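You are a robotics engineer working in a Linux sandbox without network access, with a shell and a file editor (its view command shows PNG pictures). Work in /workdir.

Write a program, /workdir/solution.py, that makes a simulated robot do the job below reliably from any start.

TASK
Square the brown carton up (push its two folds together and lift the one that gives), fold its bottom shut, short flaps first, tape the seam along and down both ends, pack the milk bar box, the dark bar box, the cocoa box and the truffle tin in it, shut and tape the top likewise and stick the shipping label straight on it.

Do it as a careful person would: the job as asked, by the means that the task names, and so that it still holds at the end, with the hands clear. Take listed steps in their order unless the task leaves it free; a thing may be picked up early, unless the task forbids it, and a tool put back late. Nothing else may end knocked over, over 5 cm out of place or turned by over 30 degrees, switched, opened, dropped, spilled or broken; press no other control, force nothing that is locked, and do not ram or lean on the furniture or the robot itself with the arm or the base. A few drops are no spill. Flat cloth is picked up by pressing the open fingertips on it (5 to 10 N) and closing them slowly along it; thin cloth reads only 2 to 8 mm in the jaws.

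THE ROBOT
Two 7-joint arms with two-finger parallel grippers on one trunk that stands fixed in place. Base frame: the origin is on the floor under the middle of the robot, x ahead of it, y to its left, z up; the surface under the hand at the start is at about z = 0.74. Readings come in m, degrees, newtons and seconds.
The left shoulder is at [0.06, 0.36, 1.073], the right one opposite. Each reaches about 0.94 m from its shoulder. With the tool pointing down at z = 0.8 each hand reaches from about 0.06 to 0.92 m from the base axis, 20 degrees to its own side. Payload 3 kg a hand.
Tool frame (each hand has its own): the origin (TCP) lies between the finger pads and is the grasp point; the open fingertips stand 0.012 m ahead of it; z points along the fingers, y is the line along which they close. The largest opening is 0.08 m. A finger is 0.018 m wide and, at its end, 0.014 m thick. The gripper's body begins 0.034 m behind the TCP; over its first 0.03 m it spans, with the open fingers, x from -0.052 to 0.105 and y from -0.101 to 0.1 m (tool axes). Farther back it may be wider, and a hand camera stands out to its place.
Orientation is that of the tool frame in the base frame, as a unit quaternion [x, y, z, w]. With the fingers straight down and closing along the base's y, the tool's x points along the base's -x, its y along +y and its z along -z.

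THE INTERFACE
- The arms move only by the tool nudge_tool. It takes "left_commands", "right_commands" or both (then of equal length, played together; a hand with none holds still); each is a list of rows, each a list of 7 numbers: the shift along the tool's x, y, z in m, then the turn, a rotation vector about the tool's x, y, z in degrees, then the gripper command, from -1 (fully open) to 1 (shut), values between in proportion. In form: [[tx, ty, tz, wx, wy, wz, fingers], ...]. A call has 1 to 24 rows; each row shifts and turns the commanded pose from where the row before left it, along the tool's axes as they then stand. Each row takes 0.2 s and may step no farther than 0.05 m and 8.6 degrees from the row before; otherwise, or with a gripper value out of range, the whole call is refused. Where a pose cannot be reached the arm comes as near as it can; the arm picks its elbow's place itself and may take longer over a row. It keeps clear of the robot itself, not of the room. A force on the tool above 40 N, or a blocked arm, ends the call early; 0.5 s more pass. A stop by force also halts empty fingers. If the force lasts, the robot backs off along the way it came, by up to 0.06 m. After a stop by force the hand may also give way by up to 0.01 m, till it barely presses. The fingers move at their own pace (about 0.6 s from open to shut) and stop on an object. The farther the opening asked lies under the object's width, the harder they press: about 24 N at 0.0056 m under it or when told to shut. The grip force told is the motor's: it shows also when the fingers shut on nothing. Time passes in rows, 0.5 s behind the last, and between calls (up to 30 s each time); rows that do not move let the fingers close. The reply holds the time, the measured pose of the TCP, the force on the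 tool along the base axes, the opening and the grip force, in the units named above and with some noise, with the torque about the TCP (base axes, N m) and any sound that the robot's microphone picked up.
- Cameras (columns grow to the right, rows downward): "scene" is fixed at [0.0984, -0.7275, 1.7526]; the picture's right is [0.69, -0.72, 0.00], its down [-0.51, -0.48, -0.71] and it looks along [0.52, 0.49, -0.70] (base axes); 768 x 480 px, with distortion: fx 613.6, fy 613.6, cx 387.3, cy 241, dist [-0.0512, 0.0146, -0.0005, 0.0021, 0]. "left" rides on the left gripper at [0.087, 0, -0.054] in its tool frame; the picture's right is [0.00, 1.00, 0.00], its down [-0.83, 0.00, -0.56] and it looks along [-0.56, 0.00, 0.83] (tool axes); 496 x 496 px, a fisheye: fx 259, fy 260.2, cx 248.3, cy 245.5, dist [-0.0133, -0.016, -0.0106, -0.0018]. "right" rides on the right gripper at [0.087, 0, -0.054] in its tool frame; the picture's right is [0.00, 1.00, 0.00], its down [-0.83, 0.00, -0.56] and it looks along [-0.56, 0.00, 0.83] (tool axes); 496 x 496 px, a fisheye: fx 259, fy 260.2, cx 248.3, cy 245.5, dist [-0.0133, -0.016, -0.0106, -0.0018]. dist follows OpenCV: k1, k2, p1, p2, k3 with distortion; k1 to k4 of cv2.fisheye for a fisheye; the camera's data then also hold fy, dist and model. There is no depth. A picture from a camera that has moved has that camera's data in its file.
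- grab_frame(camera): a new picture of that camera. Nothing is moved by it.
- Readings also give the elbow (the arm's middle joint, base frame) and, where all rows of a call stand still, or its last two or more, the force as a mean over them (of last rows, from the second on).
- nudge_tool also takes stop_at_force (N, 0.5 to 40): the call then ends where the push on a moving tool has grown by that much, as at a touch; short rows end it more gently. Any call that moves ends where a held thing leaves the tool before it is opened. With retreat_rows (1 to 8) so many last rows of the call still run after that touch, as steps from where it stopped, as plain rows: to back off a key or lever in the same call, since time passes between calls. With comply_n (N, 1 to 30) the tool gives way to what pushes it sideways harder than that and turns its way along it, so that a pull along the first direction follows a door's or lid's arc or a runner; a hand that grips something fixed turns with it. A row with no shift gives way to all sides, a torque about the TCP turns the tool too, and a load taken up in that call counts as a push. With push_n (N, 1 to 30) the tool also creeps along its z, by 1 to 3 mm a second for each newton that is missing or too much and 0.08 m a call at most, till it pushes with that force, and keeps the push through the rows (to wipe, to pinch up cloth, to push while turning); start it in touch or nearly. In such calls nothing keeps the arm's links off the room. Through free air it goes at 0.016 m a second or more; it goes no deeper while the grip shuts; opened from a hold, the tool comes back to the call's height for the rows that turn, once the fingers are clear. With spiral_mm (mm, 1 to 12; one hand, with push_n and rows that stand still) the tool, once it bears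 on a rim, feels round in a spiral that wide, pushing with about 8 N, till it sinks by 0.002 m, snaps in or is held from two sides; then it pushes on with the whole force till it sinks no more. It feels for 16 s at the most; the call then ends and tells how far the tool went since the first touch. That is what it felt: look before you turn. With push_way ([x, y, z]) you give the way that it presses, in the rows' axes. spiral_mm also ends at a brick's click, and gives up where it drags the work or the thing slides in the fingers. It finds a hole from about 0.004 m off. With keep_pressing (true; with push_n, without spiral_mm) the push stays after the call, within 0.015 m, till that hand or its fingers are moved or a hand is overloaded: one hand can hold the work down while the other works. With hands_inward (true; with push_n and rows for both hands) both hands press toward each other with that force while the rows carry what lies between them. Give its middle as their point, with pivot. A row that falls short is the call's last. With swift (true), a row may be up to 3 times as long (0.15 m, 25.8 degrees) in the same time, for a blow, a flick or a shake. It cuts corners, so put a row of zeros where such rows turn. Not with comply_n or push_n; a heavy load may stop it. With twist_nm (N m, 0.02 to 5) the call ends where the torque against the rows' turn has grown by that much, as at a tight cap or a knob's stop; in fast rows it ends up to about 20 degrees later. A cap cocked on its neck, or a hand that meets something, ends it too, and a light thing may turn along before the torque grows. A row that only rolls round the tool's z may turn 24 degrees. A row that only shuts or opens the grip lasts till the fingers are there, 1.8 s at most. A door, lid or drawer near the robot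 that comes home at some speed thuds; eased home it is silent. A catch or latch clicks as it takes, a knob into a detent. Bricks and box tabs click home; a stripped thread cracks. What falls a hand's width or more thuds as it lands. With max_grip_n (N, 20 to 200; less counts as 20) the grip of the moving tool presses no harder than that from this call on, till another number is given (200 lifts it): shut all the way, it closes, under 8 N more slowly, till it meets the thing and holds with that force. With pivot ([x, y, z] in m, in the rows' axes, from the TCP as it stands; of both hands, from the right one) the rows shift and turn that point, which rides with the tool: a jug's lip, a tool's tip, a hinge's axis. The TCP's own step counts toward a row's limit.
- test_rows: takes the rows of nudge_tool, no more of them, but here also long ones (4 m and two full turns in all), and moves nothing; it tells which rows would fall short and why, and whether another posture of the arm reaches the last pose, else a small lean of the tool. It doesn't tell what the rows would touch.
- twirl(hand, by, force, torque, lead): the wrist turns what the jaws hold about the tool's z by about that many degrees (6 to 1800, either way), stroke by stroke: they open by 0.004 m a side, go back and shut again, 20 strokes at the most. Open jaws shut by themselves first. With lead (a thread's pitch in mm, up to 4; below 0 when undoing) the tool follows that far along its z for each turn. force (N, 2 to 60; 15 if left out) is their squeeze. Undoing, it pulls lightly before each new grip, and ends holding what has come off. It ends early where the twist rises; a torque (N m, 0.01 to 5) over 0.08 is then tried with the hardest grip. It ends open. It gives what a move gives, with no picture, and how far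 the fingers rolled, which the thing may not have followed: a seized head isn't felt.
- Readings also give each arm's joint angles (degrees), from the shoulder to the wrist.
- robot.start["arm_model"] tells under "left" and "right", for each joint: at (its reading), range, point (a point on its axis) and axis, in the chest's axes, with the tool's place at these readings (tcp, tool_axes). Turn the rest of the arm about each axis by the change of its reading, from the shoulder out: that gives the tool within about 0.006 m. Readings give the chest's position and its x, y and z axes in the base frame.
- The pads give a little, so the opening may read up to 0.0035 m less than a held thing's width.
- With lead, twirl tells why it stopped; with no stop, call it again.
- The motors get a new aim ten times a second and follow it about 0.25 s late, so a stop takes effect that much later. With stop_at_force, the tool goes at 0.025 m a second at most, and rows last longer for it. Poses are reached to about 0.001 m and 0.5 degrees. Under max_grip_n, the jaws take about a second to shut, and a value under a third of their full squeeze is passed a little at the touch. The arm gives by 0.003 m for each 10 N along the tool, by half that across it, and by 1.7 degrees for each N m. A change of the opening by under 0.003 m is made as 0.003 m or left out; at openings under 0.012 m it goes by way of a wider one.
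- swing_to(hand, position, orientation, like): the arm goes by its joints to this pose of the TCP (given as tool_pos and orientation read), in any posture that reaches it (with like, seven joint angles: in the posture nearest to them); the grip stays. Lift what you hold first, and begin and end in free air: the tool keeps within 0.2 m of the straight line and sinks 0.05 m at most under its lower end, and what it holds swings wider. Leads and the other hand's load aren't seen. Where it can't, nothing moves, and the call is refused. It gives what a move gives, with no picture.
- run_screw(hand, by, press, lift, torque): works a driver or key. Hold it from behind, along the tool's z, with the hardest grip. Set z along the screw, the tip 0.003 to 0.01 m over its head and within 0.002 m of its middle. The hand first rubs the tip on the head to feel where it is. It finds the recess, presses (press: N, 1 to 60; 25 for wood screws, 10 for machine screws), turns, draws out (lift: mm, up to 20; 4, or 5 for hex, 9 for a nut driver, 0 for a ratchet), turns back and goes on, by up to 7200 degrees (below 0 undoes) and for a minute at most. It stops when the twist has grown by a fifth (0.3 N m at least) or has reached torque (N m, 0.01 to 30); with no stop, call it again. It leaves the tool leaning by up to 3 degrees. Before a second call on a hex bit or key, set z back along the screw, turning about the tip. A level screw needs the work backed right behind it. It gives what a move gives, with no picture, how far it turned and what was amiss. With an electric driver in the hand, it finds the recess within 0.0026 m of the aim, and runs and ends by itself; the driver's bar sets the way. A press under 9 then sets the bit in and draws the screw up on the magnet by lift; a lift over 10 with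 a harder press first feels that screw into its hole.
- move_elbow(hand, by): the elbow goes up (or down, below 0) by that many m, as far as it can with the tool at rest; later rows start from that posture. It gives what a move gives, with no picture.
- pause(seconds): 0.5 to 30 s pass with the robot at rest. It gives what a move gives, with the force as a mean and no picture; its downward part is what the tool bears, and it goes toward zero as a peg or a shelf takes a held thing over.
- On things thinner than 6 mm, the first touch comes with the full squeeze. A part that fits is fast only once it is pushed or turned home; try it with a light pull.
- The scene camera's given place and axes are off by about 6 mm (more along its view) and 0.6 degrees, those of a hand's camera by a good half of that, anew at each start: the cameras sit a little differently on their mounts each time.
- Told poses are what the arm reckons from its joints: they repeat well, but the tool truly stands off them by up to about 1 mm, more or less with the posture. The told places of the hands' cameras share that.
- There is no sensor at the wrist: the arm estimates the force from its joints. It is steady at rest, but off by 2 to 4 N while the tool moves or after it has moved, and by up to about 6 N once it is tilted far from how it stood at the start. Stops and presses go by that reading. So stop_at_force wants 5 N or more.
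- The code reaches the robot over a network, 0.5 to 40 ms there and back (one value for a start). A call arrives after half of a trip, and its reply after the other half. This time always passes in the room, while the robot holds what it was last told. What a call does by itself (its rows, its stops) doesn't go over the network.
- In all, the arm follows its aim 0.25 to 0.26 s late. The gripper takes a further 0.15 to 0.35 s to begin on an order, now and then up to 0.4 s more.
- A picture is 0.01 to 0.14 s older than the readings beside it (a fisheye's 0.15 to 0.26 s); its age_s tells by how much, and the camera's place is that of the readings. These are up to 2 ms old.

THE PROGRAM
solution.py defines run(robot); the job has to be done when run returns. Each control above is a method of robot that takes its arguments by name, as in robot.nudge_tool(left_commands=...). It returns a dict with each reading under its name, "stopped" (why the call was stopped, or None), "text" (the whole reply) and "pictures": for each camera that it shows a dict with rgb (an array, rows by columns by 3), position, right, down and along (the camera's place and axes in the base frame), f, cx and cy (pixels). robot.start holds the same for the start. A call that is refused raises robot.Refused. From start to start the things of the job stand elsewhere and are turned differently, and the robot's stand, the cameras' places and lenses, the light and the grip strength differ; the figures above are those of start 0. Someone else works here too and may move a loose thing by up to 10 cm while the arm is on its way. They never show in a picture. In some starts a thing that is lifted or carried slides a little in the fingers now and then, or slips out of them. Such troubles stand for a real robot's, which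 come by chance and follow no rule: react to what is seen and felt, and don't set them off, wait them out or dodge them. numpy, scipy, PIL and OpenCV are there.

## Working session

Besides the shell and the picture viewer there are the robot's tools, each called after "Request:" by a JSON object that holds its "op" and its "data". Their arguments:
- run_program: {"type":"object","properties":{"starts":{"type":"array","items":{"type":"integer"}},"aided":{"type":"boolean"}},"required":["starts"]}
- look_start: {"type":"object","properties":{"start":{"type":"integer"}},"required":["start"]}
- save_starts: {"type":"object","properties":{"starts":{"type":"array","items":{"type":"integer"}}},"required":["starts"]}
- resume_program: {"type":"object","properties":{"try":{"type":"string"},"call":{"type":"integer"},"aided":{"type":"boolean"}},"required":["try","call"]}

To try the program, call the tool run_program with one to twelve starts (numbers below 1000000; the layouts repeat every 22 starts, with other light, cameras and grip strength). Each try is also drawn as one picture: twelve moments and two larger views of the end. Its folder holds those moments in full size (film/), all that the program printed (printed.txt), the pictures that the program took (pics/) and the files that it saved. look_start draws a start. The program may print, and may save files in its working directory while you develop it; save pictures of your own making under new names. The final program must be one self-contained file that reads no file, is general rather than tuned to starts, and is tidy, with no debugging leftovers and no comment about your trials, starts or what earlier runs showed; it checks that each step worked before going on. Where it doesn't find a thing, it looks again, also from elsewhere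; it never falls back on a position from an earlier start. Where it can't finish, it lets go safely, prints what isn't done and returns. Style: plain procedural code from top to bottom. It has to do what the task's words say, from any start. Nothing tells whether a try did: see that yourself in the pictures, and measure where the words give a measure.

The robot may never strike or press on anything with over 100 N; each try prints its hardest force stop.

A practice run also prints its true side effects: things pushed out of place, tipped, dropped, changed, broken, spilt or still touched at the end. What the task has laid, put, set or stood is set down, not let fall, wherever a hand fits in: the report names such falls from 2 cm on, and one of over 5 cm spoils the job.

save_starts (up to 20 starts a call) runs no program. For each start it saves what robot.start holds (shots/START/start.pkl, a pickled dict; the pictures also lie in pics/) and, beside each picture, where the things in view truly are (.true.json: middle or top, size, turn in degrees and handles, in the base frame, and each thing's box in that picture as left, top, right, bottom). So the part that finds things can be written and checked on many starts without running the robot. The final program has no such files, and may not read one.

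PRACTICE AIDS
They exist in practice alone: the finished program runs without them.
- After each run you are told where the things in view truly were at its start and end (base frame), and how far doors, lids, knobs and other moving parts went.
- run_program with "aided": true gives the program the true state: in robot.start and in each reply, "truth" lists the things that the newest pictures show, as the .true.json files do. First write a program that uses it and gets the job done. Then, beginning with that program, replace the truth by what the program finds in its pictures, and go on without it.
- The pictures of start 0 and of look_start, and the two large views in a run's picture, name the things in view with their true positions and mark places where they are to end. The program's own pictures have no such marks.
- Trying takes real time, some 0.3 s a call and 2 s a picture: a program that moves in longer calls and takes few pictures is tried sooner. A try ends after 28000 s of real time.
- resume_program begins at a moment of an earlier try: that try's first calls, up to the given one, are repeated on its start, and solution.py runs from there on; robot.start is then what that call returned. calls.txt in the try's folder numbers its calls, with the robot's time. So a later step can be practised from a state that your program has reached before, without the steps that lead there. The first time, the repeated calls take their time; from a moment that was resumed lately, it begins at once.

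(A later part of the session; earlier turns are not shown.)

Request:
{"op": "run_program", "data": {"starts": [22,23,40], "aided": true}}

```text
start 22: the program ran to its end; ended at 1401 s after 881 calls; force stops 0; side effects: none; picture: runs/083_start22/film.png
truly, at the start (base frame, m): milk bar box middle [0.729, 0.124, 0.758], turned 82.0 degrees; brown carton inside top [0.685, -0.125, 0.818], turned -90.0 degrees; dark bar box middle [0.736, 0.031, 0.758], turned -175.0 degrees; cocoa box middle [0.746, 0.288, 0.758], turned -2.0 degrees; truffle tin middle [0.588, 0.124, 0.758], turned 180.0 degrees; shipping label middle [0.88, 0.1, 0.815], turned -90.0 degrees; brown carton back bottom flap middle [0.641, -0.275, 0.751], turned to 0.0 degrees (shut 90.0, open 0.0); brown carton right bottom flap middle [0.645, -0.31, 0.744], turned to -0.0 degrees (shut 90.0, open 0.0); brown carton front bottom flap middle [0.641, -0.125, 0.742], turned to 0.0 degrees (shut 90.0, open 0.0); brown carton left bottom flap middle [0.645, -0.09, 0.748], turned to 0.0 degrees (shut 90.0, open 0.0); brown carton back wall middle [0.73, -0.275, 0.751], turned to 178.0 degrees (shut 90.0, open 0.0); brown carton right wall middle [0.73, -0.31, 0.744], turned to 2.0 degrees (shut 90.0, open 0.0); brown carton left wall middle [0.73, -0.09, 0.748], turned to 2.0 degrees (shut 90.0, open 0.0); brown carton back top flap middle [0.819, -0.275, 0.751], turned to 0.0 degrees (shut 90.0, open 0.0); brown carton right top flap middle [0.815, -0.31, 0.744], turned to -0.0 degrees (shut 90.0, open 0.0); brown carton front top flap middle [0.819, -0.125, 0.742], turned to 0.0 degrees (shut 90.0, open 0.0)
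truly, at the end (base frame, m): brown carton middle [0.666, -0.276, 0.792], turned 162.0 degrees; shipping label middle [0.696, -0.166, 0.845], turned -108.0 degrees; brown carton front top flap middle [0.678, -0.239, 0.843], turned to 90.2 degrees (shut 90.0, open 0.0); brown carton right top flap middle [0.617, -0.177, 0.839], turned to 89.9 degrees (shut 90.0, open 0.0); brown carton back top flap middle [0.696, -0.164, 0.843], turned to 90.2 degrees (shut 90.0, open 0.0); brown carton left top flap middle [0.756, -0.226, 0.839], turned to 89.9 degrees (shut 90.0, open 0.0); brown carton right wall middle [0.58, -0.167, 0.792], turned to 87.5 degrees (shut 90.0, open 0.0); brown carton back wall middle [0.708, -0.128, 0.792], turned to 92.5 degrees (shut 90.0, open 0.0); brown carton left wall middle [0.793, -0.236, 0.792], turned to 87.5 degrees (shut 90.0, open 0.0)
truly, parts that move: brown carton back bottom flap turns from 90 (shut) to 0 (open) degrees: 0 at the start, -61.9 to 90.3 on the way, 90 at the end; brown carton right bottom flap turns from 90 (shut) to 0 (open) degrees: -0 at the start, -0 to 131 on the way, 89.7 at the end; brown carton front bottom flap turns from 90 (shut) to 0 (open) degrees: 0 at the start, -61.6 to 90.3 on the way, 90 at the end; brown carton left bottom flap turns from 90 (shut) to 0 (open) degrees: 0 at the start, -0.4 to 124 on the way, 89.7 at the end; brown carton back wall turns from 90 (shut) to 0 (open) degrees: 178 at the start, 45.1 to 178 on the way, 92.5 at the end; brown carton right wall turns from 90 (shut) to 0 (open) degrees: 2 at the start, 2 to 134.9 on the way, 87.5 at the end; brown carton left wall turns from 90 (shut) to 0 (open) degrees: 2 at the start, 2 to 134.9 on the way, 87.5 at the end; brown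 carton back top flap turns from 90 (shut) to 0 (open) degrees: 0 at the start, -61.6 to 90.3 on the way, 90.2 at the end
make_room: dropped on purpose
tape_seam: dropped on purpose
tape_seam: dropped on purpose
pack: dropped on purpose
pack: dropped on purpose
pack: dropped on purpose
pack: dropped on purpose
tape_seam: dropped on purpose
tape_seam: dropped on purpose
The carton is packed, taped and labelled.

start 23: the program ran to its end; ended at 737 s after 526 calls; force stops 0; side effects: none; picture: runs/083_start23/film.png
truly, at the start (base frame, m): brown carton middle [0.734, -0.224, 0.742], turned -109.0 degrees; milk bar box middle [0.628, 0.01, 0.758], turned 97.0 degrees; brown carton inside top [0.691, -0.209, 0.818], turned -109.0 degrees; dark bar box middle [0.613, 0.116, 0.758], turned 171.0 degrees; cocoa box middle [0.632, 0.203, 0.758], turned -17.0 degrees; truffle tin middle [0.75, 0.242, 0.758], turned -70.0 degrees; shipping label middle [0.832, 0.075, 0.815], turned -92.0 degrees; label feeder middle [0.858, 0.074, 0.777], turned -92.0 degrees; brown carton back bottom flap middle [0.6, -0.336, 0.751], turned to 0.0 degrees (shut 90.0, open 0.0); brown carton front bottom flap middle [0.65, -0.194, 0.742], turned to 0.0 degrees (shut 90.0, open 0.0); brown carton left bottom flap middle [0.665, -0.163, 0.748], turned to 0.0 degrees (shut 90.0, open 0.0); brown carton right bottom flap middle [0.592, -0.37, 0.744], turned to -0.0 degrees (shut 90.0, open 0.0); brown carton back wall middle [0.684, -0.365, 0.751], turned to 178.0 degrees (shut 90.0, open 0.0); brown carton left wall middle [0.745, -0.191, 0.748], turned to 2.0 degrees (shut 90.0, open 0.0); brown carton right wall middle [0.672, -0.399, 0.744], turned to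 2.0 degrees (shut 90.0, open 0.0); brown carton back top flap middle [0.767, -0.395, 0.751], turned to 0.0 degrees (shut 90.0, open 0.0)
truly, at the end (base frame, m): brown carton middle [0.658, -0.269, 0.866], turned -18.0 degrees; milk bar box middle [0.629, 0.213, 0.794], turned 96.0 degrees; brown carton inside top [0.681, -0.196, 0.911], turned -18.0 degrees; dark bar box middle [0.604, 0.107, 0.758], turned 173.0 degrees; cocoa box middle [0.632, 0.203, 0.758], turned -17.0 degrees; truffle tin middle [0.75, 0.242, 0.758], turned -70.0 degrees; shipping label middle [0.832, 0.075, 0.815], turned -92.0 degrees; brown carton left bottom flap middle [0.613, -0.176, 0.913], turned to 90.0 degrees (shut 90.0, open 0.0); brown carton front bottom flap middle [0.669, -0.233, 0.917], turned to 90.2 degrees (shut 90.0, open 0.0); brown carton back bottom flap middle [0.699, -0.161, 0.917], turned to 90.3 degrees (shut 90.0, open 0.0); brown carton left wall middle [0.577, -0.163, 0.866], turned to 87.4 degrees (shut 90.0, open 0.0); brown carton back wall middle [0.71, -0.125, 0.866], turned to 92.6 degrees (shut 90.0, open 0.0); brown carton right bottom flap middle [0.755, -0.218, 0.913], turned to 90.0 degrees (shut 90.0, open 0.0); brown carton left top flap middle [0.577, -0.163, 0.782], turned to -0.1 degrees (shut 90.0, open 0.0); brown carton right wall middle [0.791, -0.231, 0.866], turned to 87.4 degrees (shut 90.0, open 0.0); brown carton front top flap middle [0.658, -0.269, 0.778], turned to 0.9 degrees (shut 90.0, open 0.0)
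truly, parts that move: brown carton back bottom flap turns from 90 (shut) to 0 (open) degrees: 0 at the start, -61.2 to 90.3 on the way, 90.3 at the end; brown carton front bottom flap turns from 90 (shut) to 0 (open) degrees: 0 at the start, -61 to 90.3 on the way, 90.2 at the end; brown carton left bottom flap turns from 90 (shut) to 0 (open) degrees: 0 at the start, 0 to 124 on the way, 90 at the end; brown carton right bottom flap turns from 90 (shut) to 0 (open) degrees: -0 at the start, -0 to 129.5 on the way, 90 at the end; brown carton back wall turns from 90 (shut) to 0 (open) degrees: 178 at the start, 46.1 to 178 on the way, 92.6 at the end; brown carton left wall turns from 90 (shut) to 0 (open) degrees: 2 at the start, 2 to 133.9 on the way, 87.4 at the end; brown carton right wall turns from 90 (shut) to 0 (open) degrees: 2 at the start, 2 to 133.9 on the way, 87.4 at the end; brown carton back top flap turns from 90 (shut) to 0 (open) degrees: 0 at the start, 0 to 6.1 on the way, 1.3 at the end
make_room: dropped on purpose
tape_seam: dropped on purpose
tape_seam: a move was stopped: stopped in row 3 (right hand): the held thing left the tool; the commanded pose is now the measured one
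tape_seam: dropped on purpose
tape_seam: the tape does not hold all along
tape_seam: the tape does not hold all along
tape_seam: the tape does not hold all along
tape_seam: the tape does not hold all along
tape_seam: the tape does not hold all along
Not done: taping the bottom, turning the carton over, opening its top, packing the milk bar box, packing the dark bar box, packing the cocoa box, packing the truffle tin, folding the short top flaps, sliding the carton back, folding the long top flaps, taping the top, sticking the label on.

start 40: the program ran to its end; ended at 1153 s after 728 calls; force stops 3, the hardest at 40 N; side effects: none; picture: runs/083_start40/film.png
truly, at the start (base frame, m): brown carton middle [0.758, -0.193, 0.742], turned -103.0 degrees; milk bar box middle [0.753, 0.143, 0.758], turned 15.0 degrees; brown carton inside top [0.715, -0.182, 0.818], turned -103.0 degrees; dark bar box middle [0.681, 0.031, 0.758], turned 62.0 degrees; cocoa box middle [0.762, 0.265, 0.758], turned 162.0 degrees; truffle tin middle [0.602, 0.138, 0.758], turned -7.0 degrees; shipping label middle [0.9, 0.054, 0.815], turned -100.0 degrees; brown carton back bottom flap middle [0.638, -0.318, 0.751], turned to 0.0 degrees (shut 90.0, open 0.0); brown carton front bottom flap middle [0.672, -0.172, 0.742], turned to 0.0 degrees (shut 90.0, open 0.0); brown carton left bottom flap middle [0.684, -0.139, 0.748], turned to 0.0 degrees (shut 90.0, open 0.0); brown carton right bottom flap middle [0.633, -0.353, 0.744], turned to -0.0 degrees (shut 90.0, open 0.0); brown carton back wall middle [0.724, -0.338, 0.751], turned to 178.0 degrees (shut 90.0, open 0.0); brown carton left wall middle [0.767, -0.158, 0.748], turned to 2.0 degrees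 (shut 90.0, open 0.0); brown carton right wall middle [0.716, -0.373, 0.744], turned to 2.0 degrees (shut 90.0, open 0.0); brown carton back top flap middle [0.81, -0.359, 0.751], turned to 0.0 degrees (shut 90.0, open 0.0); brown carton front top flap middle [0.845, -0.213, 0.742], turned to 0.0 degrees (shut 90.0, open 0.0)
truly, at the end (base frame, m): brown carton middle [0.678, -0.244, 0.866], turned -4.0 degrees; milk bar box middle [0.696, 0.178, 0.758], turned -45.0 degrees; brown carton inside top [0.683, -0.167, 0.911], turned -4.0 degrees; dark bar box middle [0.698, 0.065, 0.758], turned 65.0 degrees; cocoa box middle [0.762, 0.265, 0.758], turned 162.0 degrees; truffle tin middle [0.602, 0.138, 0.758], turned -7.0 degrees; shipping label middle [0.9, 0.054, 0.815], turned -100.0 degrees; red tape gun middle [0.747, -0.456, 0.817], turned -93.0 degrees; brown carton back bottom flap middle [0.692, -0.121, 0.941], turned to 51.3 degrees (shut 90.0, open 0.0); brown carton left bottom flap middle [0.612, -0.164, 0.914], turned to 88.6 degrees (shut 90.0, open 0.0); brown carton front bottom flap middle [0.68, -0.216, 0.944], turned to 46.0 degrees (shut 90.0, open 0.0); brown carton right bottom flap middle [0.76, -0.17, 0.914], turned to 88.7 degrees (shut 90.0, open 0.0); brown carton left wall middle [0.574, -0.16, 0.866], turned to 87.5 degrees (shut 90.0, open 0.0); brown carton right wall middle [0.798, -0.174, 0.866], turned to 87.5 degrees (shut 90.0, open 0.0); brown carton back wall middle [0.694, -0.091, 0.866], turned to 92.5 degrees (shut 90.0, open 0.0); brown carton front top flap middle [0.678, -0.243, 0.778], turned to 1.1 degrees (shut 90.0, open 0.0)
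truly, parts that move: brown carton back bottom flap turns from 90 (shut) to 0 (open) degrees: 0 at the start, -61.4 to 88.8 on the way, 51.3 at the end; brown carton front bottom flap turns from 90 (shut) to 0 (open) degrees: 0 at the start, -61.2 to 85.5 on the way, 46 at the end; brown carton left bottom flap turns from 90 (shut) to 0 (open) degrees: 0 at the start, -0.2 to 124.5 on the way, 88.6 at the end; brown carton right bottom flap turns from 90 (shut) to 0 (open) degrees: -0 at the start, -0 to 129.7 on the way, 88.7 at the end; brown carton back wall turns from 90 (shut) to 0 (open) degrees: 178 at the start, 46 to 178 on the way, 92.5 at the end; brown carton left wall turns from 90 (shut) to 0 (open) degrees: 2 at the start, 2 to 134 on the way, 87.5 at the end; brown carton right wall turns from 90 (shut) to 0 (open) degrees: 2 at the start, 2 to 134 on the way, 87.5 at the end; brown carton back top flap turns from 90 (shut) to 0 (open) degrees: 0 at the start, -0.1 to 5.4 on the way, 1.4 at the end
make_room: dropped on purpose
make_room: a move was stopped: stopped in row 3 (left hand): the force on the tool passed its limit at 40 N (the readings are from after the stop); the commanded pose is now the measured one
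make_room: a move was stopped: stopped in row 3 (left hand): the force on the tool passed its limit at 40 N (the readings are from after the stop); the commanded pose is now the measured one
tape_seam: dropped on purpose
tape_seam: dropped on purpose
tape_seam: a move was stopped: stopped in row 2 (right hand): the force on the tool passed its limit at 40 N (the readings are from after the stop); the commanded pose is now the measured one
tape_seam: the tape gun could not be taken
tape_seam: the tape gun is not to be seen
tape_seam: the right arm cannot reach a pose
tape_seam: the right arm cannot reach a pose
tape_seam: the tape gun is not to be seen
Not done: taping the bottom, turning the carton over, opening its top, packing the milk bar box, packing the dark bar box, packing the cocoa box, packing the truffle tin, folding the short top flaps, sliding the carton back, folding the long top flaps, taping the top, sticking the label on.
```

```bash
cd /workdir; grep -v "^#[0-9]* fallen\|swing\|^#[0-9]* dp" runs/083_start23/log.txt | sed -n 1,200p | awk '/=== step 1 /,/=== step 2 /; /=== step 6/,0' | cut -c1-210 | head -90; grep fallen runs/083_start23/log.txt | cut -c1-120 | head -9
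```

```text
#29 === step 1 making room t=36
#33 move milk bar box [ 0.629  0.009 97.094] -> [ 0.628  0.315 97.094]
#41 DROP left [0.629 0.2   0.869] [-0.01   0.009 -1.   ]
#42 TROUBLE call:1955 < go:176 < go_one:194 < travel:226 < move_good:1599 < <genexpr>:1631 < make_room:1631 < attempt:1805 dropped on purpose
#43 KB=0 KT=0 FB=0 LB=0 RB=-0 RT=-0 {'brown': ([0.734, -0.224, 0.742], -109.0, 0), 'milk ': ([0.629, 0.213, 0.794], 96.0, 0), 'dark ': ([0.613, 0.116, 0.758], 171.0, 0), 'cocoa': ([0.632, 0.203, 0.758], -17.0, 
#53 lying (0.734 -0.223 -20) e(0.4 0.3 -0.3) q0.99 a2
#57 cocoa (0.634 0.208 161) e(1.9 5.1 -2.4) q0.45
#57 truff (0.748 0.241 -53) e(-1.7 -0.9 0.0) q0.64
#63 move dark bar box [  0.614   0.116 170.599] -> None
#63 move cocoa box [  0.634   0.208 160.567] -> None
#63 slide dark bar box [  0.614   0.116 170.599] -> [  0.608   0.086 170.599]
#66 MOVED dark bar box [0.613, 0.116, 0.758] 171.0 [0.608, 0.088, 0.758] 172.0
#71 milk  (0.633 0.219 97) e(3.5 6.3 1.2) q0.96
#71 cocoa (0.634 0.207 158) e(1.9 3.8 -4.8) q0.51
#71 truff (0.742 0.237 -33) e(-7.6 -5.4 0.0) q0.62
#71 move dark bar box [  0.608   0.089 172.328] -> [  0.604   0.106 172.328]
#87 milk  (0.633 0.219 97) e(3.8 6.2 1.0) q1.00
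#87 cocoa (0.634 0.207 159) e(1.8 4.1 -3.8) q0.51
#87 awkward []
#95 lying (0.734 -0.223 -20) e(0.4 0.5 -0.2) q0.99 a2
#95 === step 2 opening the carton t=115
#218 === step 6 taping the bottom t=348
#222 gun (0.789 -0.603 31) e(-1.5 -1.6 0.5) q0.97 lie 0
#226 gun hover [ 2.   0.  -0.4] q0.97
#228 gun grip dp[-0.1 -0.4 -0.2] dr[-0.2  0.1  0.2] F[0 1 3] g22.0/36
#231 DROP right [ 0.721 -0.578  0.981] [ 0.342  0.899 -0.275]
#232 TROUBLE call:1955 < go:176 < go_one:194 < run_tape:1284 < tape_seam:1336 < attempt:1805 dropped on purpose
#233 KB=51 FB=46 FT=1 LB=88 LT=-0 LW=88 RB=89 {'brown': ([0.657, -0.271, 0.866], -17.0, 90), 'milk ': ([0.629, 0.213, 0.794], 96.0, 0), 'dark ': ([0.604, 0.107, 0.758], 173.0, 0), 'cocoa': ([0.632, 0.203, 0.758
#234 >> stopped in row 3 (right hand): the held thing left the tool; the commanded pose is now the measured one
#234 TROUBLE expect:23 < go:184 < go_one:194 < let_go:1784 < attempt:1803 a move was stopped: stopped in row 3 (right hand): the held thing left the tool; the commanded pose is now the measured one
#235 KB=51 FB=46 FT=1 LB=88 LT=-0 LW=88 RB=89 {'brown': ([0.657, -0.271, 0.866], -17.0, 90), 'milk ': ([0.629, 0.213, 0.794], 96.0, 0), 'dark ': ([0.604, 0.107, 0.758], 173.0, 0), 'cocoa': ([0.632, 0.203, 0.758
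#253 box (0.683 -0.197 -18) e(-0.2 1.5 -0.7) q0.82 a88 [82 83 50 46] true a88 [88, 89, 51, 46]
#257 gun (0.875 -0.549 32) e(-0.9 -1.3 0.7) q1.00 lie 0
#261 gun hover [ 2.  -0.3 -0.5] q0.97
#263 gun grip dp[0.2 0.2 0. ] dr[ 0.1 -0.2  0.3] F[1 0 1] g22.0/36
#265 DROP right [ 0.827 -0.586  0.832] [ 0.146  0.329 -0.933]
#266 TROUBLE call:1955 < go:176 < go_one:194 < carry_gun:1222 < run_tape:1283 < tape_seam:1336 < attempt:1805 dropped on purpose
#267 KB=51 FB=46 FT=1 LB=88 LW=88 RB=89 RT=0 {'brown': ([0.657, -0.271, 0.866], -17.0, 90), 'milk ': ([0.629, 0.213, 0.794], 96.0, 0), 'dark ': ([0.604, 0.107, 0.758], 173.0, 0), 'cocoa': ([0.632, 0.203, 0.758]
#277 box (0.683 -0.197 -18) e(-0.2 1.4 -0.6) q0.87 a88 [81 81 50 46] true a88 [88, 89, 51, 46]
#281 gun (0.846 -0.566 3) e(-2.1 -2.1 0.3) q0.91 lie 0
#285 gun hover [ 2.4 -0.5 -0.8] q0.97
#287 gun grip dp[ 1.4  0.7 -0.2] dr[-0.   0.   0.1] F[ 2  1 -1] g22.0/36
#297 sits [-0.  -0.8 -0.6] q0.83
#301 hold dp[ 0.1 -0.2  6.2] dr[-0.  -0.1  0.1] F[-1  0 11] g30.4/1
#303 gun off [-1.4  0.6  0.7] [-0.9 -0.2  0.6] g22.0
#316 side hold dp[0.7 1.7 9.6] dr[-0.2 -0.1  0.2] F[-4  1 19] g60.2/0
#326 LIMIT right [-4, -14, 28, 170, 144, 73, -65]
#333 gun off [-2.   0.8  0.3] [-1.   0.1  0.6] g22.0
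#339 >> heard: snap
#339 cut 50.0 heard: snap 6 6 6 4 4 4 4 4 4 6 6 6 6 6 6 4 4 4
#354 gun (0.789 -0.601 32) e(-1.0 -1.2 0.0) q0.96 lie 0
#362 box (0.684 -0.196 -18) e(-0.3 1.3 0.4) q0.87 a88 [82 81 50 87] true a87 [90, 90, 90, 90]
#364 TROUBLE expect:23 < tape_seam:1340 < attempt:1805 the tape does not hold all along
#365 KB=90 KT=1 FB=90 FT=1 LB=90 LT=-0 LW=87 RB=90 {'brown': ([0.658, -0.269, 0.866], -18.0, 90), 'milk ': ([0.629, 0.213, 0.794], 96.0, 0), 'dark ': ([0.604, 0.107, 0.758], 173.0, 0), 'cocoa': ([0.632, 0.203, 
#374 box (0.684 -0.196 -18) e(-0.2 1.0 0.4) q0.88 a88 [83 81 50 87] true a87 [90, 90, 90, 90]
#378 gun (0.789 -0.601 32) e(-1.3 -1.3 -0.0) q0.96 lie 0
#382 gun hover [ 2.2  0.  -0.3] q0.97
#384 gun grip dp[ 1.1  0.6 -0.2] dr[ 0.1 -0.3 -0.2] F[1 0 0] g22.0/36
#394 gun (0.789 -0.603 31) e(-1.2 -1.1 0.3) q0.96 lie 0
#402 box (0.684 -0.196 -18) e(-0.4 1.2 0.4) q0.87 a88 [92 82 50 88] true a87 [90, 90, 90, 90]
#404 TROUBLE expect:23 < tape_seam:1340 < attempt:1805 the tape does not hold all along
#405 KB=90 FB=90 FT=1 LB=90 LT=-0 LW=87 RB=90 {'brown': ([0.658, -0.269, 0.866], -18.0, 90), 'milk ': ([0.629, 0.213, 0.794], 96.0, 0), 'dark ': ([0.604, 0.107, 0.758], 173.0, 0), 'cocoa': ([0.632, 0.203, 0.758
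#414 box (0.683 -0.196 -18) e(-0.5 1.1 0.3) q0.88 a88 [93 82 50 87] true a87 [90, 90, 90, 90]
#418 gun (0.789 -0.603 31) e(-1.4 -1.2 0.3) q0.96 lie 0
#422 gun hover [ 2.4  0.2 -0.4] q0.97
#424 gun grip dp[-0.9 -0.9  0.6] dr[-0.  0. -0.] F[1 0 1] g22.0/36
#434 gun (0.788 -0.604 32) e(-1.4 -2.0 0.7) q0.96 lie 0
#442 box (0.684 -0.196 -18) e(-0.2 1.2 0.4) q0.88 a88 [83 81 50 93] true a87 [90, 90, 90, 90]
#444 TROUBLE expect:23 < tape_seam:1340 < attempt:1805 the tape does not hold all along
#445 KB=90 FB=90 FT=1 LB=90 LT=-0 LW=87 RB=90 {'brown': ([0.658, -0.269, 0.866], -18.0, 90), 'milk ': ([0.629, 0.213, 0.794], 96.0, 0), 'dark ': ([0.604, 0.107, 0.758], 173.0, 0), 'cocoa': ([0.632, 0.203, 0.758
#454 box (0.684 -0.196 -18) e(-0.4 0.9 0.4) q0.88 a88 [83 80 50 94] true a87 [90, 90, 90, 90]
#458 gun (0.788 -0.604 32) e(-1.4 -1.9 0.7) q0.96 lie 0
#462 gun hover [ 2.2 -0.1 -0.3] q0.95
#464 gun grip dp[ 0.3 -0.3  0.3] dr[0.1 0.  0.3] F[1 0 0] g22.0/36
#474 gun (0.788 -0.603 32) e(-1.3 -1.2 -0.1) q0.96 lie 0
#482 box (0.684 -0.196 -18) e(-0.5 1.1 0.5) q0.90 a88 [92 83 50 87] true a87 [90, 90, 90, 90]
#484 TROUBLE expect:23 < tape_seam:1340 < attempt:1805 the tape does not hold all along
#485 KB=90 FB=90 FT=1 LB=90 LT=-0 LW=87 RB=90 {'brown': ([0.658, -0.269, 0.866], -18.0, 90), 'milk ': ([0.629, 0.213, 0.794], 96.0, 0), 'dark ': ([0.604, 0.107, 0.758], 173.0, 0), 'cocoa': ([0.632, 0.203, 0.758
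#494 box (0.684 -0.196 -18) e(-0.5 1.0 0.4) q0.88 a88 [93 82 50 87] true a87 [90, 90, 90, 90]
#498 gun (0.788 -0.603 32) e(-1.0 -1.3 -0.0) q0.97 lie 0
#502 gun hover [ 2.2  0.2 -0.4] q0.97
#504 gun grip dp[-1.6 -1.2 -0.9] dr[-0.2  0.3 -0.2] F[ 2 -1  0] g22.0/36
#514 gun (0.788 -0.603 32) e(-1.0 -1.4 0.8) q0.96 lie 0
#522 box (0.684 -0.196 -18) e(-0.4 1.0 0.4) q0.87 a88 [83 81 50 87] true a87 [90, 90, 90, 90]
#524 TROUBLE expect:23 < tape_seam:1340 < attempt:1805 the tape does not hold all along
#525 KB=90 FB=90 FT=1 LB=90 LT=-0 LW=87 RB=90 {'brown': ([0.658, -0.269, 0.866], -18.0, 90), 'milk ': ([0.629, 0.213, 0.794], 96.0, 0), 'dark ': ([0.604, 0.107, 0.758], 173.0, 0), 'cocoa': ([0.632, 0.203, 0.758
#63 fallen (0, 1, 2) None None q0.00
#63 fallen (0, 1, 2) 0.01 [ 0.629  0.213 96.622  0.036 -0.23  -0.229] q0.95
#63 fallen (0, 1, 2) 0.036 [ 0.629  0.213 96.514  0.036 -0.093 -0.07 ] q0.95
#63 fallen (0, 2, 1) None None q0.00
#63 fallen (0, 2, 1) 0.01 [ 0.629  0.214 96.497  0.03  -2.379 25.126] q0.82
#63 fallen (0, 2, 1) 0.036 [ 0.628  0.214 96.629  0.03  -0.394 25.984] q0.86
#63 fallen (1, 2, 0) None [  0.631   0.192 188.135] q0.47
#63 fallen (1, 2, 0) 0.01 [  0.636   0.191 187.328  -0.019   6.495  -4.667] q0.72
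#63 fallen (1, 2, 0) 0.036 [ 0.636  0.191  7.444 -0.019 -6.723  4.758] q0.71
```

```bash
cd /workdir; wc -l src/*.py; cat src/mk.py
```

```text
   241 src/core.py
    45 src/devlog.py
    43 src/devrun.py
    48 src/devvision.py
    55 src/dry.py
  1111 src/job.py
    14 src/mk.py
    67 src/truthfind.py
   439 src/vision.py
    27 src/x1.py
    33 src/x2.py
    11 src/x3.py
    21 src/x4.py
    24 src/x5.py
     9 src/x6.py
    34 src/x7.py
  2222 total
"""mk.py truth|vision [last] [run step] [extra.py] : build solution.py"""
import sys,glob,pickle
a=sys.argv[1:]
extra=[x for x in a if x.endswith('.py')]; a=[x for x in a if not x.endswith('.py')]
last=int(a[1]) if len(a)>1 else 99
res=b''
if len(a)>3:
    f=glob.glob('/workdir/runs/%s*/**/state%02d.pkl'%(a[2],int(a[3])),recursive=True)[0]; res=open(f,'rb').read()
    print('resume',f.split('/')[3],'call',pickle.loads(res)[1]['S']['calls']-1)
m=pickle.load(open('/workdir/shots/11/start.pkl','rb'))['arm_model']
src=lambda n:open('/workdir/src/'+n).read()
s=src('core.py')+src('devlog.py')+src('vision.py')+src('job.py')+src('devvision.py')+src('devrun.py')+''.join(src(x) for x in extra)+'\nLAST = %d\nRESUME = %r\nMODEL = %r\n'%(last,res,m)
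open('/workdir/solution.py','w').write(s)
compile(s,'s','exec')
```

```bash
cd /workdir; cat src/core.py
```

```text
"""Erect a flat carton, tape its bottom, pack four goods, tape its top and label it."""
import math
import re

import cv2
import numpy as np
from scipy.ndimage import map_coordinates
from scipy.optimize import least_squares
from scipy.spatial.transform import Rotation

X, Y, Z = np.eye(3)
HANDS = ('left', 'right')
TABLE = 0.74
S = {}  # what is known of the robot and of the things on the table


class Trouble(Exception):
    """A step did not go as planned."""


def expect(condition, complaint):
    if not condition:
        raise Trouble(complaint)


# ---------------------------------------------------------------- poses: (place, axes)

def vec(*a):
    return np.array(a, float)


def unit(v):
    return v / np.linalg.norm(v, axis=-1, keepdims=True)


def sin(deg):
    return math.sin(math.radians(deg))


def cos(deg):
    return math.cos(math.radians(deg))


def rot(axis, deg):
    K = np.array([[0, -axis[2], axis[1]], [axis[2], 0, -axis[0]], [-axis[1], axis[0], 0]])
    return np.eye(3) + sin(deg) * K + (1 - cos(deg)) * K @ K


def turn_between(A, B):
    """Rotation vector in degrees, in A's axes, that turns A into B."""
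    return np.degrees(Rotation.from_matrix(A.T @ B).as_rotvec())


def axes(z, y):
    z = unit(z)
    y = unit(y - z * (y @ z))
    return np.column_stack([np.cross(y, z), y, z])


def on(frame, pose):
    return frame[0] + frame[1] @ pose[0], frame[1] @ pose[1]


def shifted(pose, by):
    return pose[0] + by, pose[1]


def backed(pose, by):
    return shifted(pose, -by * pose[1][:, 2])


def at_height(pose, z):
    return vec(pose[0][0], pose[0][1], z), pose[1]


def upright(place, z=TABLE):
    """The frame of a thing at place = (x, y, yaw)."""
    return vec(place[0], place[1], z), rot(Z, place[2])


def blend(a, b, k):
    turn = Rotation.from_rotvec(np.radians(turn_between(a[1], b[1])) * k).as_matrix()
    return a[0] + (b[0] - a[0]) * k, a[1] @ turn


def span(a, b, step):
    return np.linspace(a, b, math.ceil(abs(b - a) / step) + 1)


# ---------------------------------------------------------------- the arms' kinematics

def forward(hand, q):
    """The tool's pose, and the joints' points and axes, at the joint angles q."""
    model = S['model'][hand]
    R, t, points, lines = np.eye(3), S['chest'], [], []
    for angle, point, axis in zip(q - model['at'], model['point'], unit(model['axis'])):
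        points.append(R @ point + t)
        lines.append(R @ axis)
        turn = rot(axis, angle)
        t, R = t + R @ (point - turn @ point), R @ turn
    return (R @ model['tcp'] + t, R @ model['tool_axes'].T), np.array(points), np.array(lines)


def solve(hand, pose, seed, spare=1.0):
    """Joint angles near the seed that reach the pose with room to spare, or None."""
    low, high = S['model'][hand]['range'].T + spare * np.array([(5, 5, 5, 26, 5, 5, 28), (-5, -5, -5, -6, -5, -5, -22)])
    q = np.clip(seed, low, high)
    for _ in range(40):
        (p, R), points, lines = forward(hand, q)
        miss = np.r_[pose[0] - p, 0.3 * Rotation.from_matrix(pose[1] @ R.T).as_rotvec()]
        if np.linalg.norm(miss) < 5e-4:
            return q
        J = np.vstack([np.cross(lines, p - points).T, 0.3 * lines.T])
        for _ in range(2):
            dq = np.degrees(J.T @ np.linalg.solve(J @ J.T + 2e-4 * np.eye(6), miss))
            J = J * ~((dq < 0) & (q <= low) | (dq > 0) & (q >= high))
        q = np.clip(q + dq * min(1, 20 / (np.abs(dq).max() + 1e-9)), low, high)
    return None


def natural(hand, pose):
    """A first guess at the joint angles for a hand that points roughly down."""
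    mirror = 1 if hand == 'left' else -1
    reach = pose[0] - S['chest'] - S['model'][hand]['point'][0]
    bearing = mirror * math.degrees(math.atan2(reach[1], reach[0]))
    roll = mirror * math.degrees(math.atan2(-pose[1][1, 0], -pose[1][0, 0])) - bearing
    return vec(-bearing, 30, 0, 100, 0, 55, (roll + 225) % 360 - 225)


def posture(hand, pose, spare=1.0):
    return solve(hand, pose, natural(hand, pose), spare)


# ---------------------------------------------------------------- moving

def call(name, **arguments):
    """Use one of the robot's controls and note what it tells."""
    try:
        reply = getattr(S['robot'], name)(**arguments)
    except S['robot'].Refused as refusal:
        raise Trouble('%s was refused: %s' % (name, refusal))
    note(reply)
    return reply


def note(reply):
    S['heard'] += ' '.join(re.findall(r'heard:.*', reply['text']))
    if 'left_tool_pos' in reply:
        S['reply'] = reply
        for hand in HANDS:
            S['at'][hand] = vec(*reply[hand + '_tool_pos']), Rotation.from_quat(reply[hand + '_orientation']).as_matrix()
    log_reply(reply)  # DEV


def reading(hand, name):
    return np.array(S['reply']['%s_%s' % (hand, name)])


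def go(left=None, right=None, step=0.045, turn=8.0, touch=None):
    """Lead the hands through their lists of poses, in step with each other.

    With touch (N) the move ends at such a contact; the result tells whether it ran to its end."""
    ways = {hand: [S['aim'][hand]] + list(way) for hand, way in zip(HANDS, (left, right)) if way}
    stations = []
    for leg in zip(*[zip(way, way[1:]) for way in ways.values()]):
        count = max(max(np.linalg.norm(b[0] - a[0]) / step, np.linalg.norm(turn_between(a[1], b[1])) / turn) for a, b in leg)
        count = max(1, math.ceil(count - 1e-6))
        stations += [{hand: blend(a, b, (i + 1) / count) for hand, (a, b) in zip(ways, leg)} for i in range(count)]
    while stations:
        rows = {}
        for hand in ways:
            poses = [S['aim'][hand]] + [station[hand] for station in stations[:24]]
            jaws = float(np.clip(1 - S['jaws'][hand] / 0.04, -1, 1))
            rows[hand + '_commands'] = [[*map(float, a[1].T @ (b[0] - a[0])), *map(float, turn_between(a[1], b[1])), jaws]
                                        for a, b in zip(poses, poses[1:])]
        reply = call('nudge_tool', **rows, **({'stop_at_force': touch} if touch else {}))
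        short = re.search(r'out of reach.*?row (\d+)', reply['text'])
        if not reply['stopped'] and not short:
            S['aim'].update(stations[:24][-1])
            stations = stations[24:]
            continue
        S['aim'].update({hand: S['at'][hand] for hand in ways})
        if reply['stopped']:
            expect(touch and 'as was asked' in reply['stopped'], 'a move was stopped: %s' % reply['stopped'])
            return False
        row = int(short.group(1))
        expect(all(np.linalg.norm(stations[row - 1][hand][0] - S['at'][hand][0]) < 0.012 for hand in ways), 'a pose is out of reach')
        rest = {hand: [station[hand] for station in stations[row:]] for hand in ways}
        return go(**rest, step=step, turn=turn, touch=touch) if stations[row:] else True
    return True


def go_one(hand, *way, **options):
    return go(**{hand: way}, **options)


def go_both(*pairs, **options):
    return go([pair[0] for pair in pairs], [pair[1] for pair in pairs], **options)


def set_jaws(**openings):
    """Open or shut the named hands' jaws where they stand."""
    S['jaws'].update(openings)
    go(**{hand: [S['aim'][hand]] * 4 for hand in openings})


def settle(hand):
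    """In free air: make up for what the hand stands off the pose that it was led to."""
    pose, S['aim'][hand] = S['aim'][hand], S['at'][hand]
    if np.linalg.norm(pose[0] - S['at'][hand][0]) > 0.001 or np.linalg.norm(turn_between(pose[1], S['at'][hand][1])) > 0.4:
        go_one(hand, pose)


def route(hand, pose, like=None):
    """Poses on a straight way to this one that turn the way round that the wrist allows, and the joint angles at its end."""
    goal = posture(hand, pose, 0.4) if like is None else solve(hand, pose, vec(*like), 0.4)
    expect(goal is not None, 'the %s arm cannot reach a pose' % hand)
    q, p = reading(hand, 'joint angles'), S['aim'][hand][0]
    shares = np.linspace(0, 1, 2 + int(np.abs(goal - q).max() / 20))[1:-1]
    return [(p + (pose[0] - p) * k, forward(hand, q + (goal - q) * k)[0][1]) for k in shares] + [pose], goal


def travel(hand, pose, like=None):
    """Go through free air to a pose, and there into the posture planned for it."""
    way, goal = route(hand, pose, like)
    go_one(hand, *way)
    if np.abs(goal - reading(hand, 'joint angles')).max() > (25 if like else 50):
        log('swing', hand, pose[0], reading(hand, 'joint angles').astype(int), goal.astype(int))  # DEV
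        reply = call('swing_to', hand=hand, position=pose[0].tolist(), like=goal.tolist(),
                     orientation=Rotation.from_matrix(pose[1]).as_quat().tolist())
        S['aim'][hand] = S['at'][hand]
        expect(not reply['stopped'], 'a swing was stopped: %s' % reply['stopped'])
    S['aim'][hand] = S['at'][hand]


def camera_pose(target, bearing, tilt, distance):
    """The tool's pose that has its camera look at the target along a bearing, tilted up from straight down."""
    level = rot(Z, bearing)
    along = level @ vec(sin(tilt), 0, -cos(tilt))
    R = axes(along, level @ Y) @ axes(vec(-0.56, 0, 0.83), Y).T
    return target - along * distance - R @ vec(0.087, 0, -0.054), R
```

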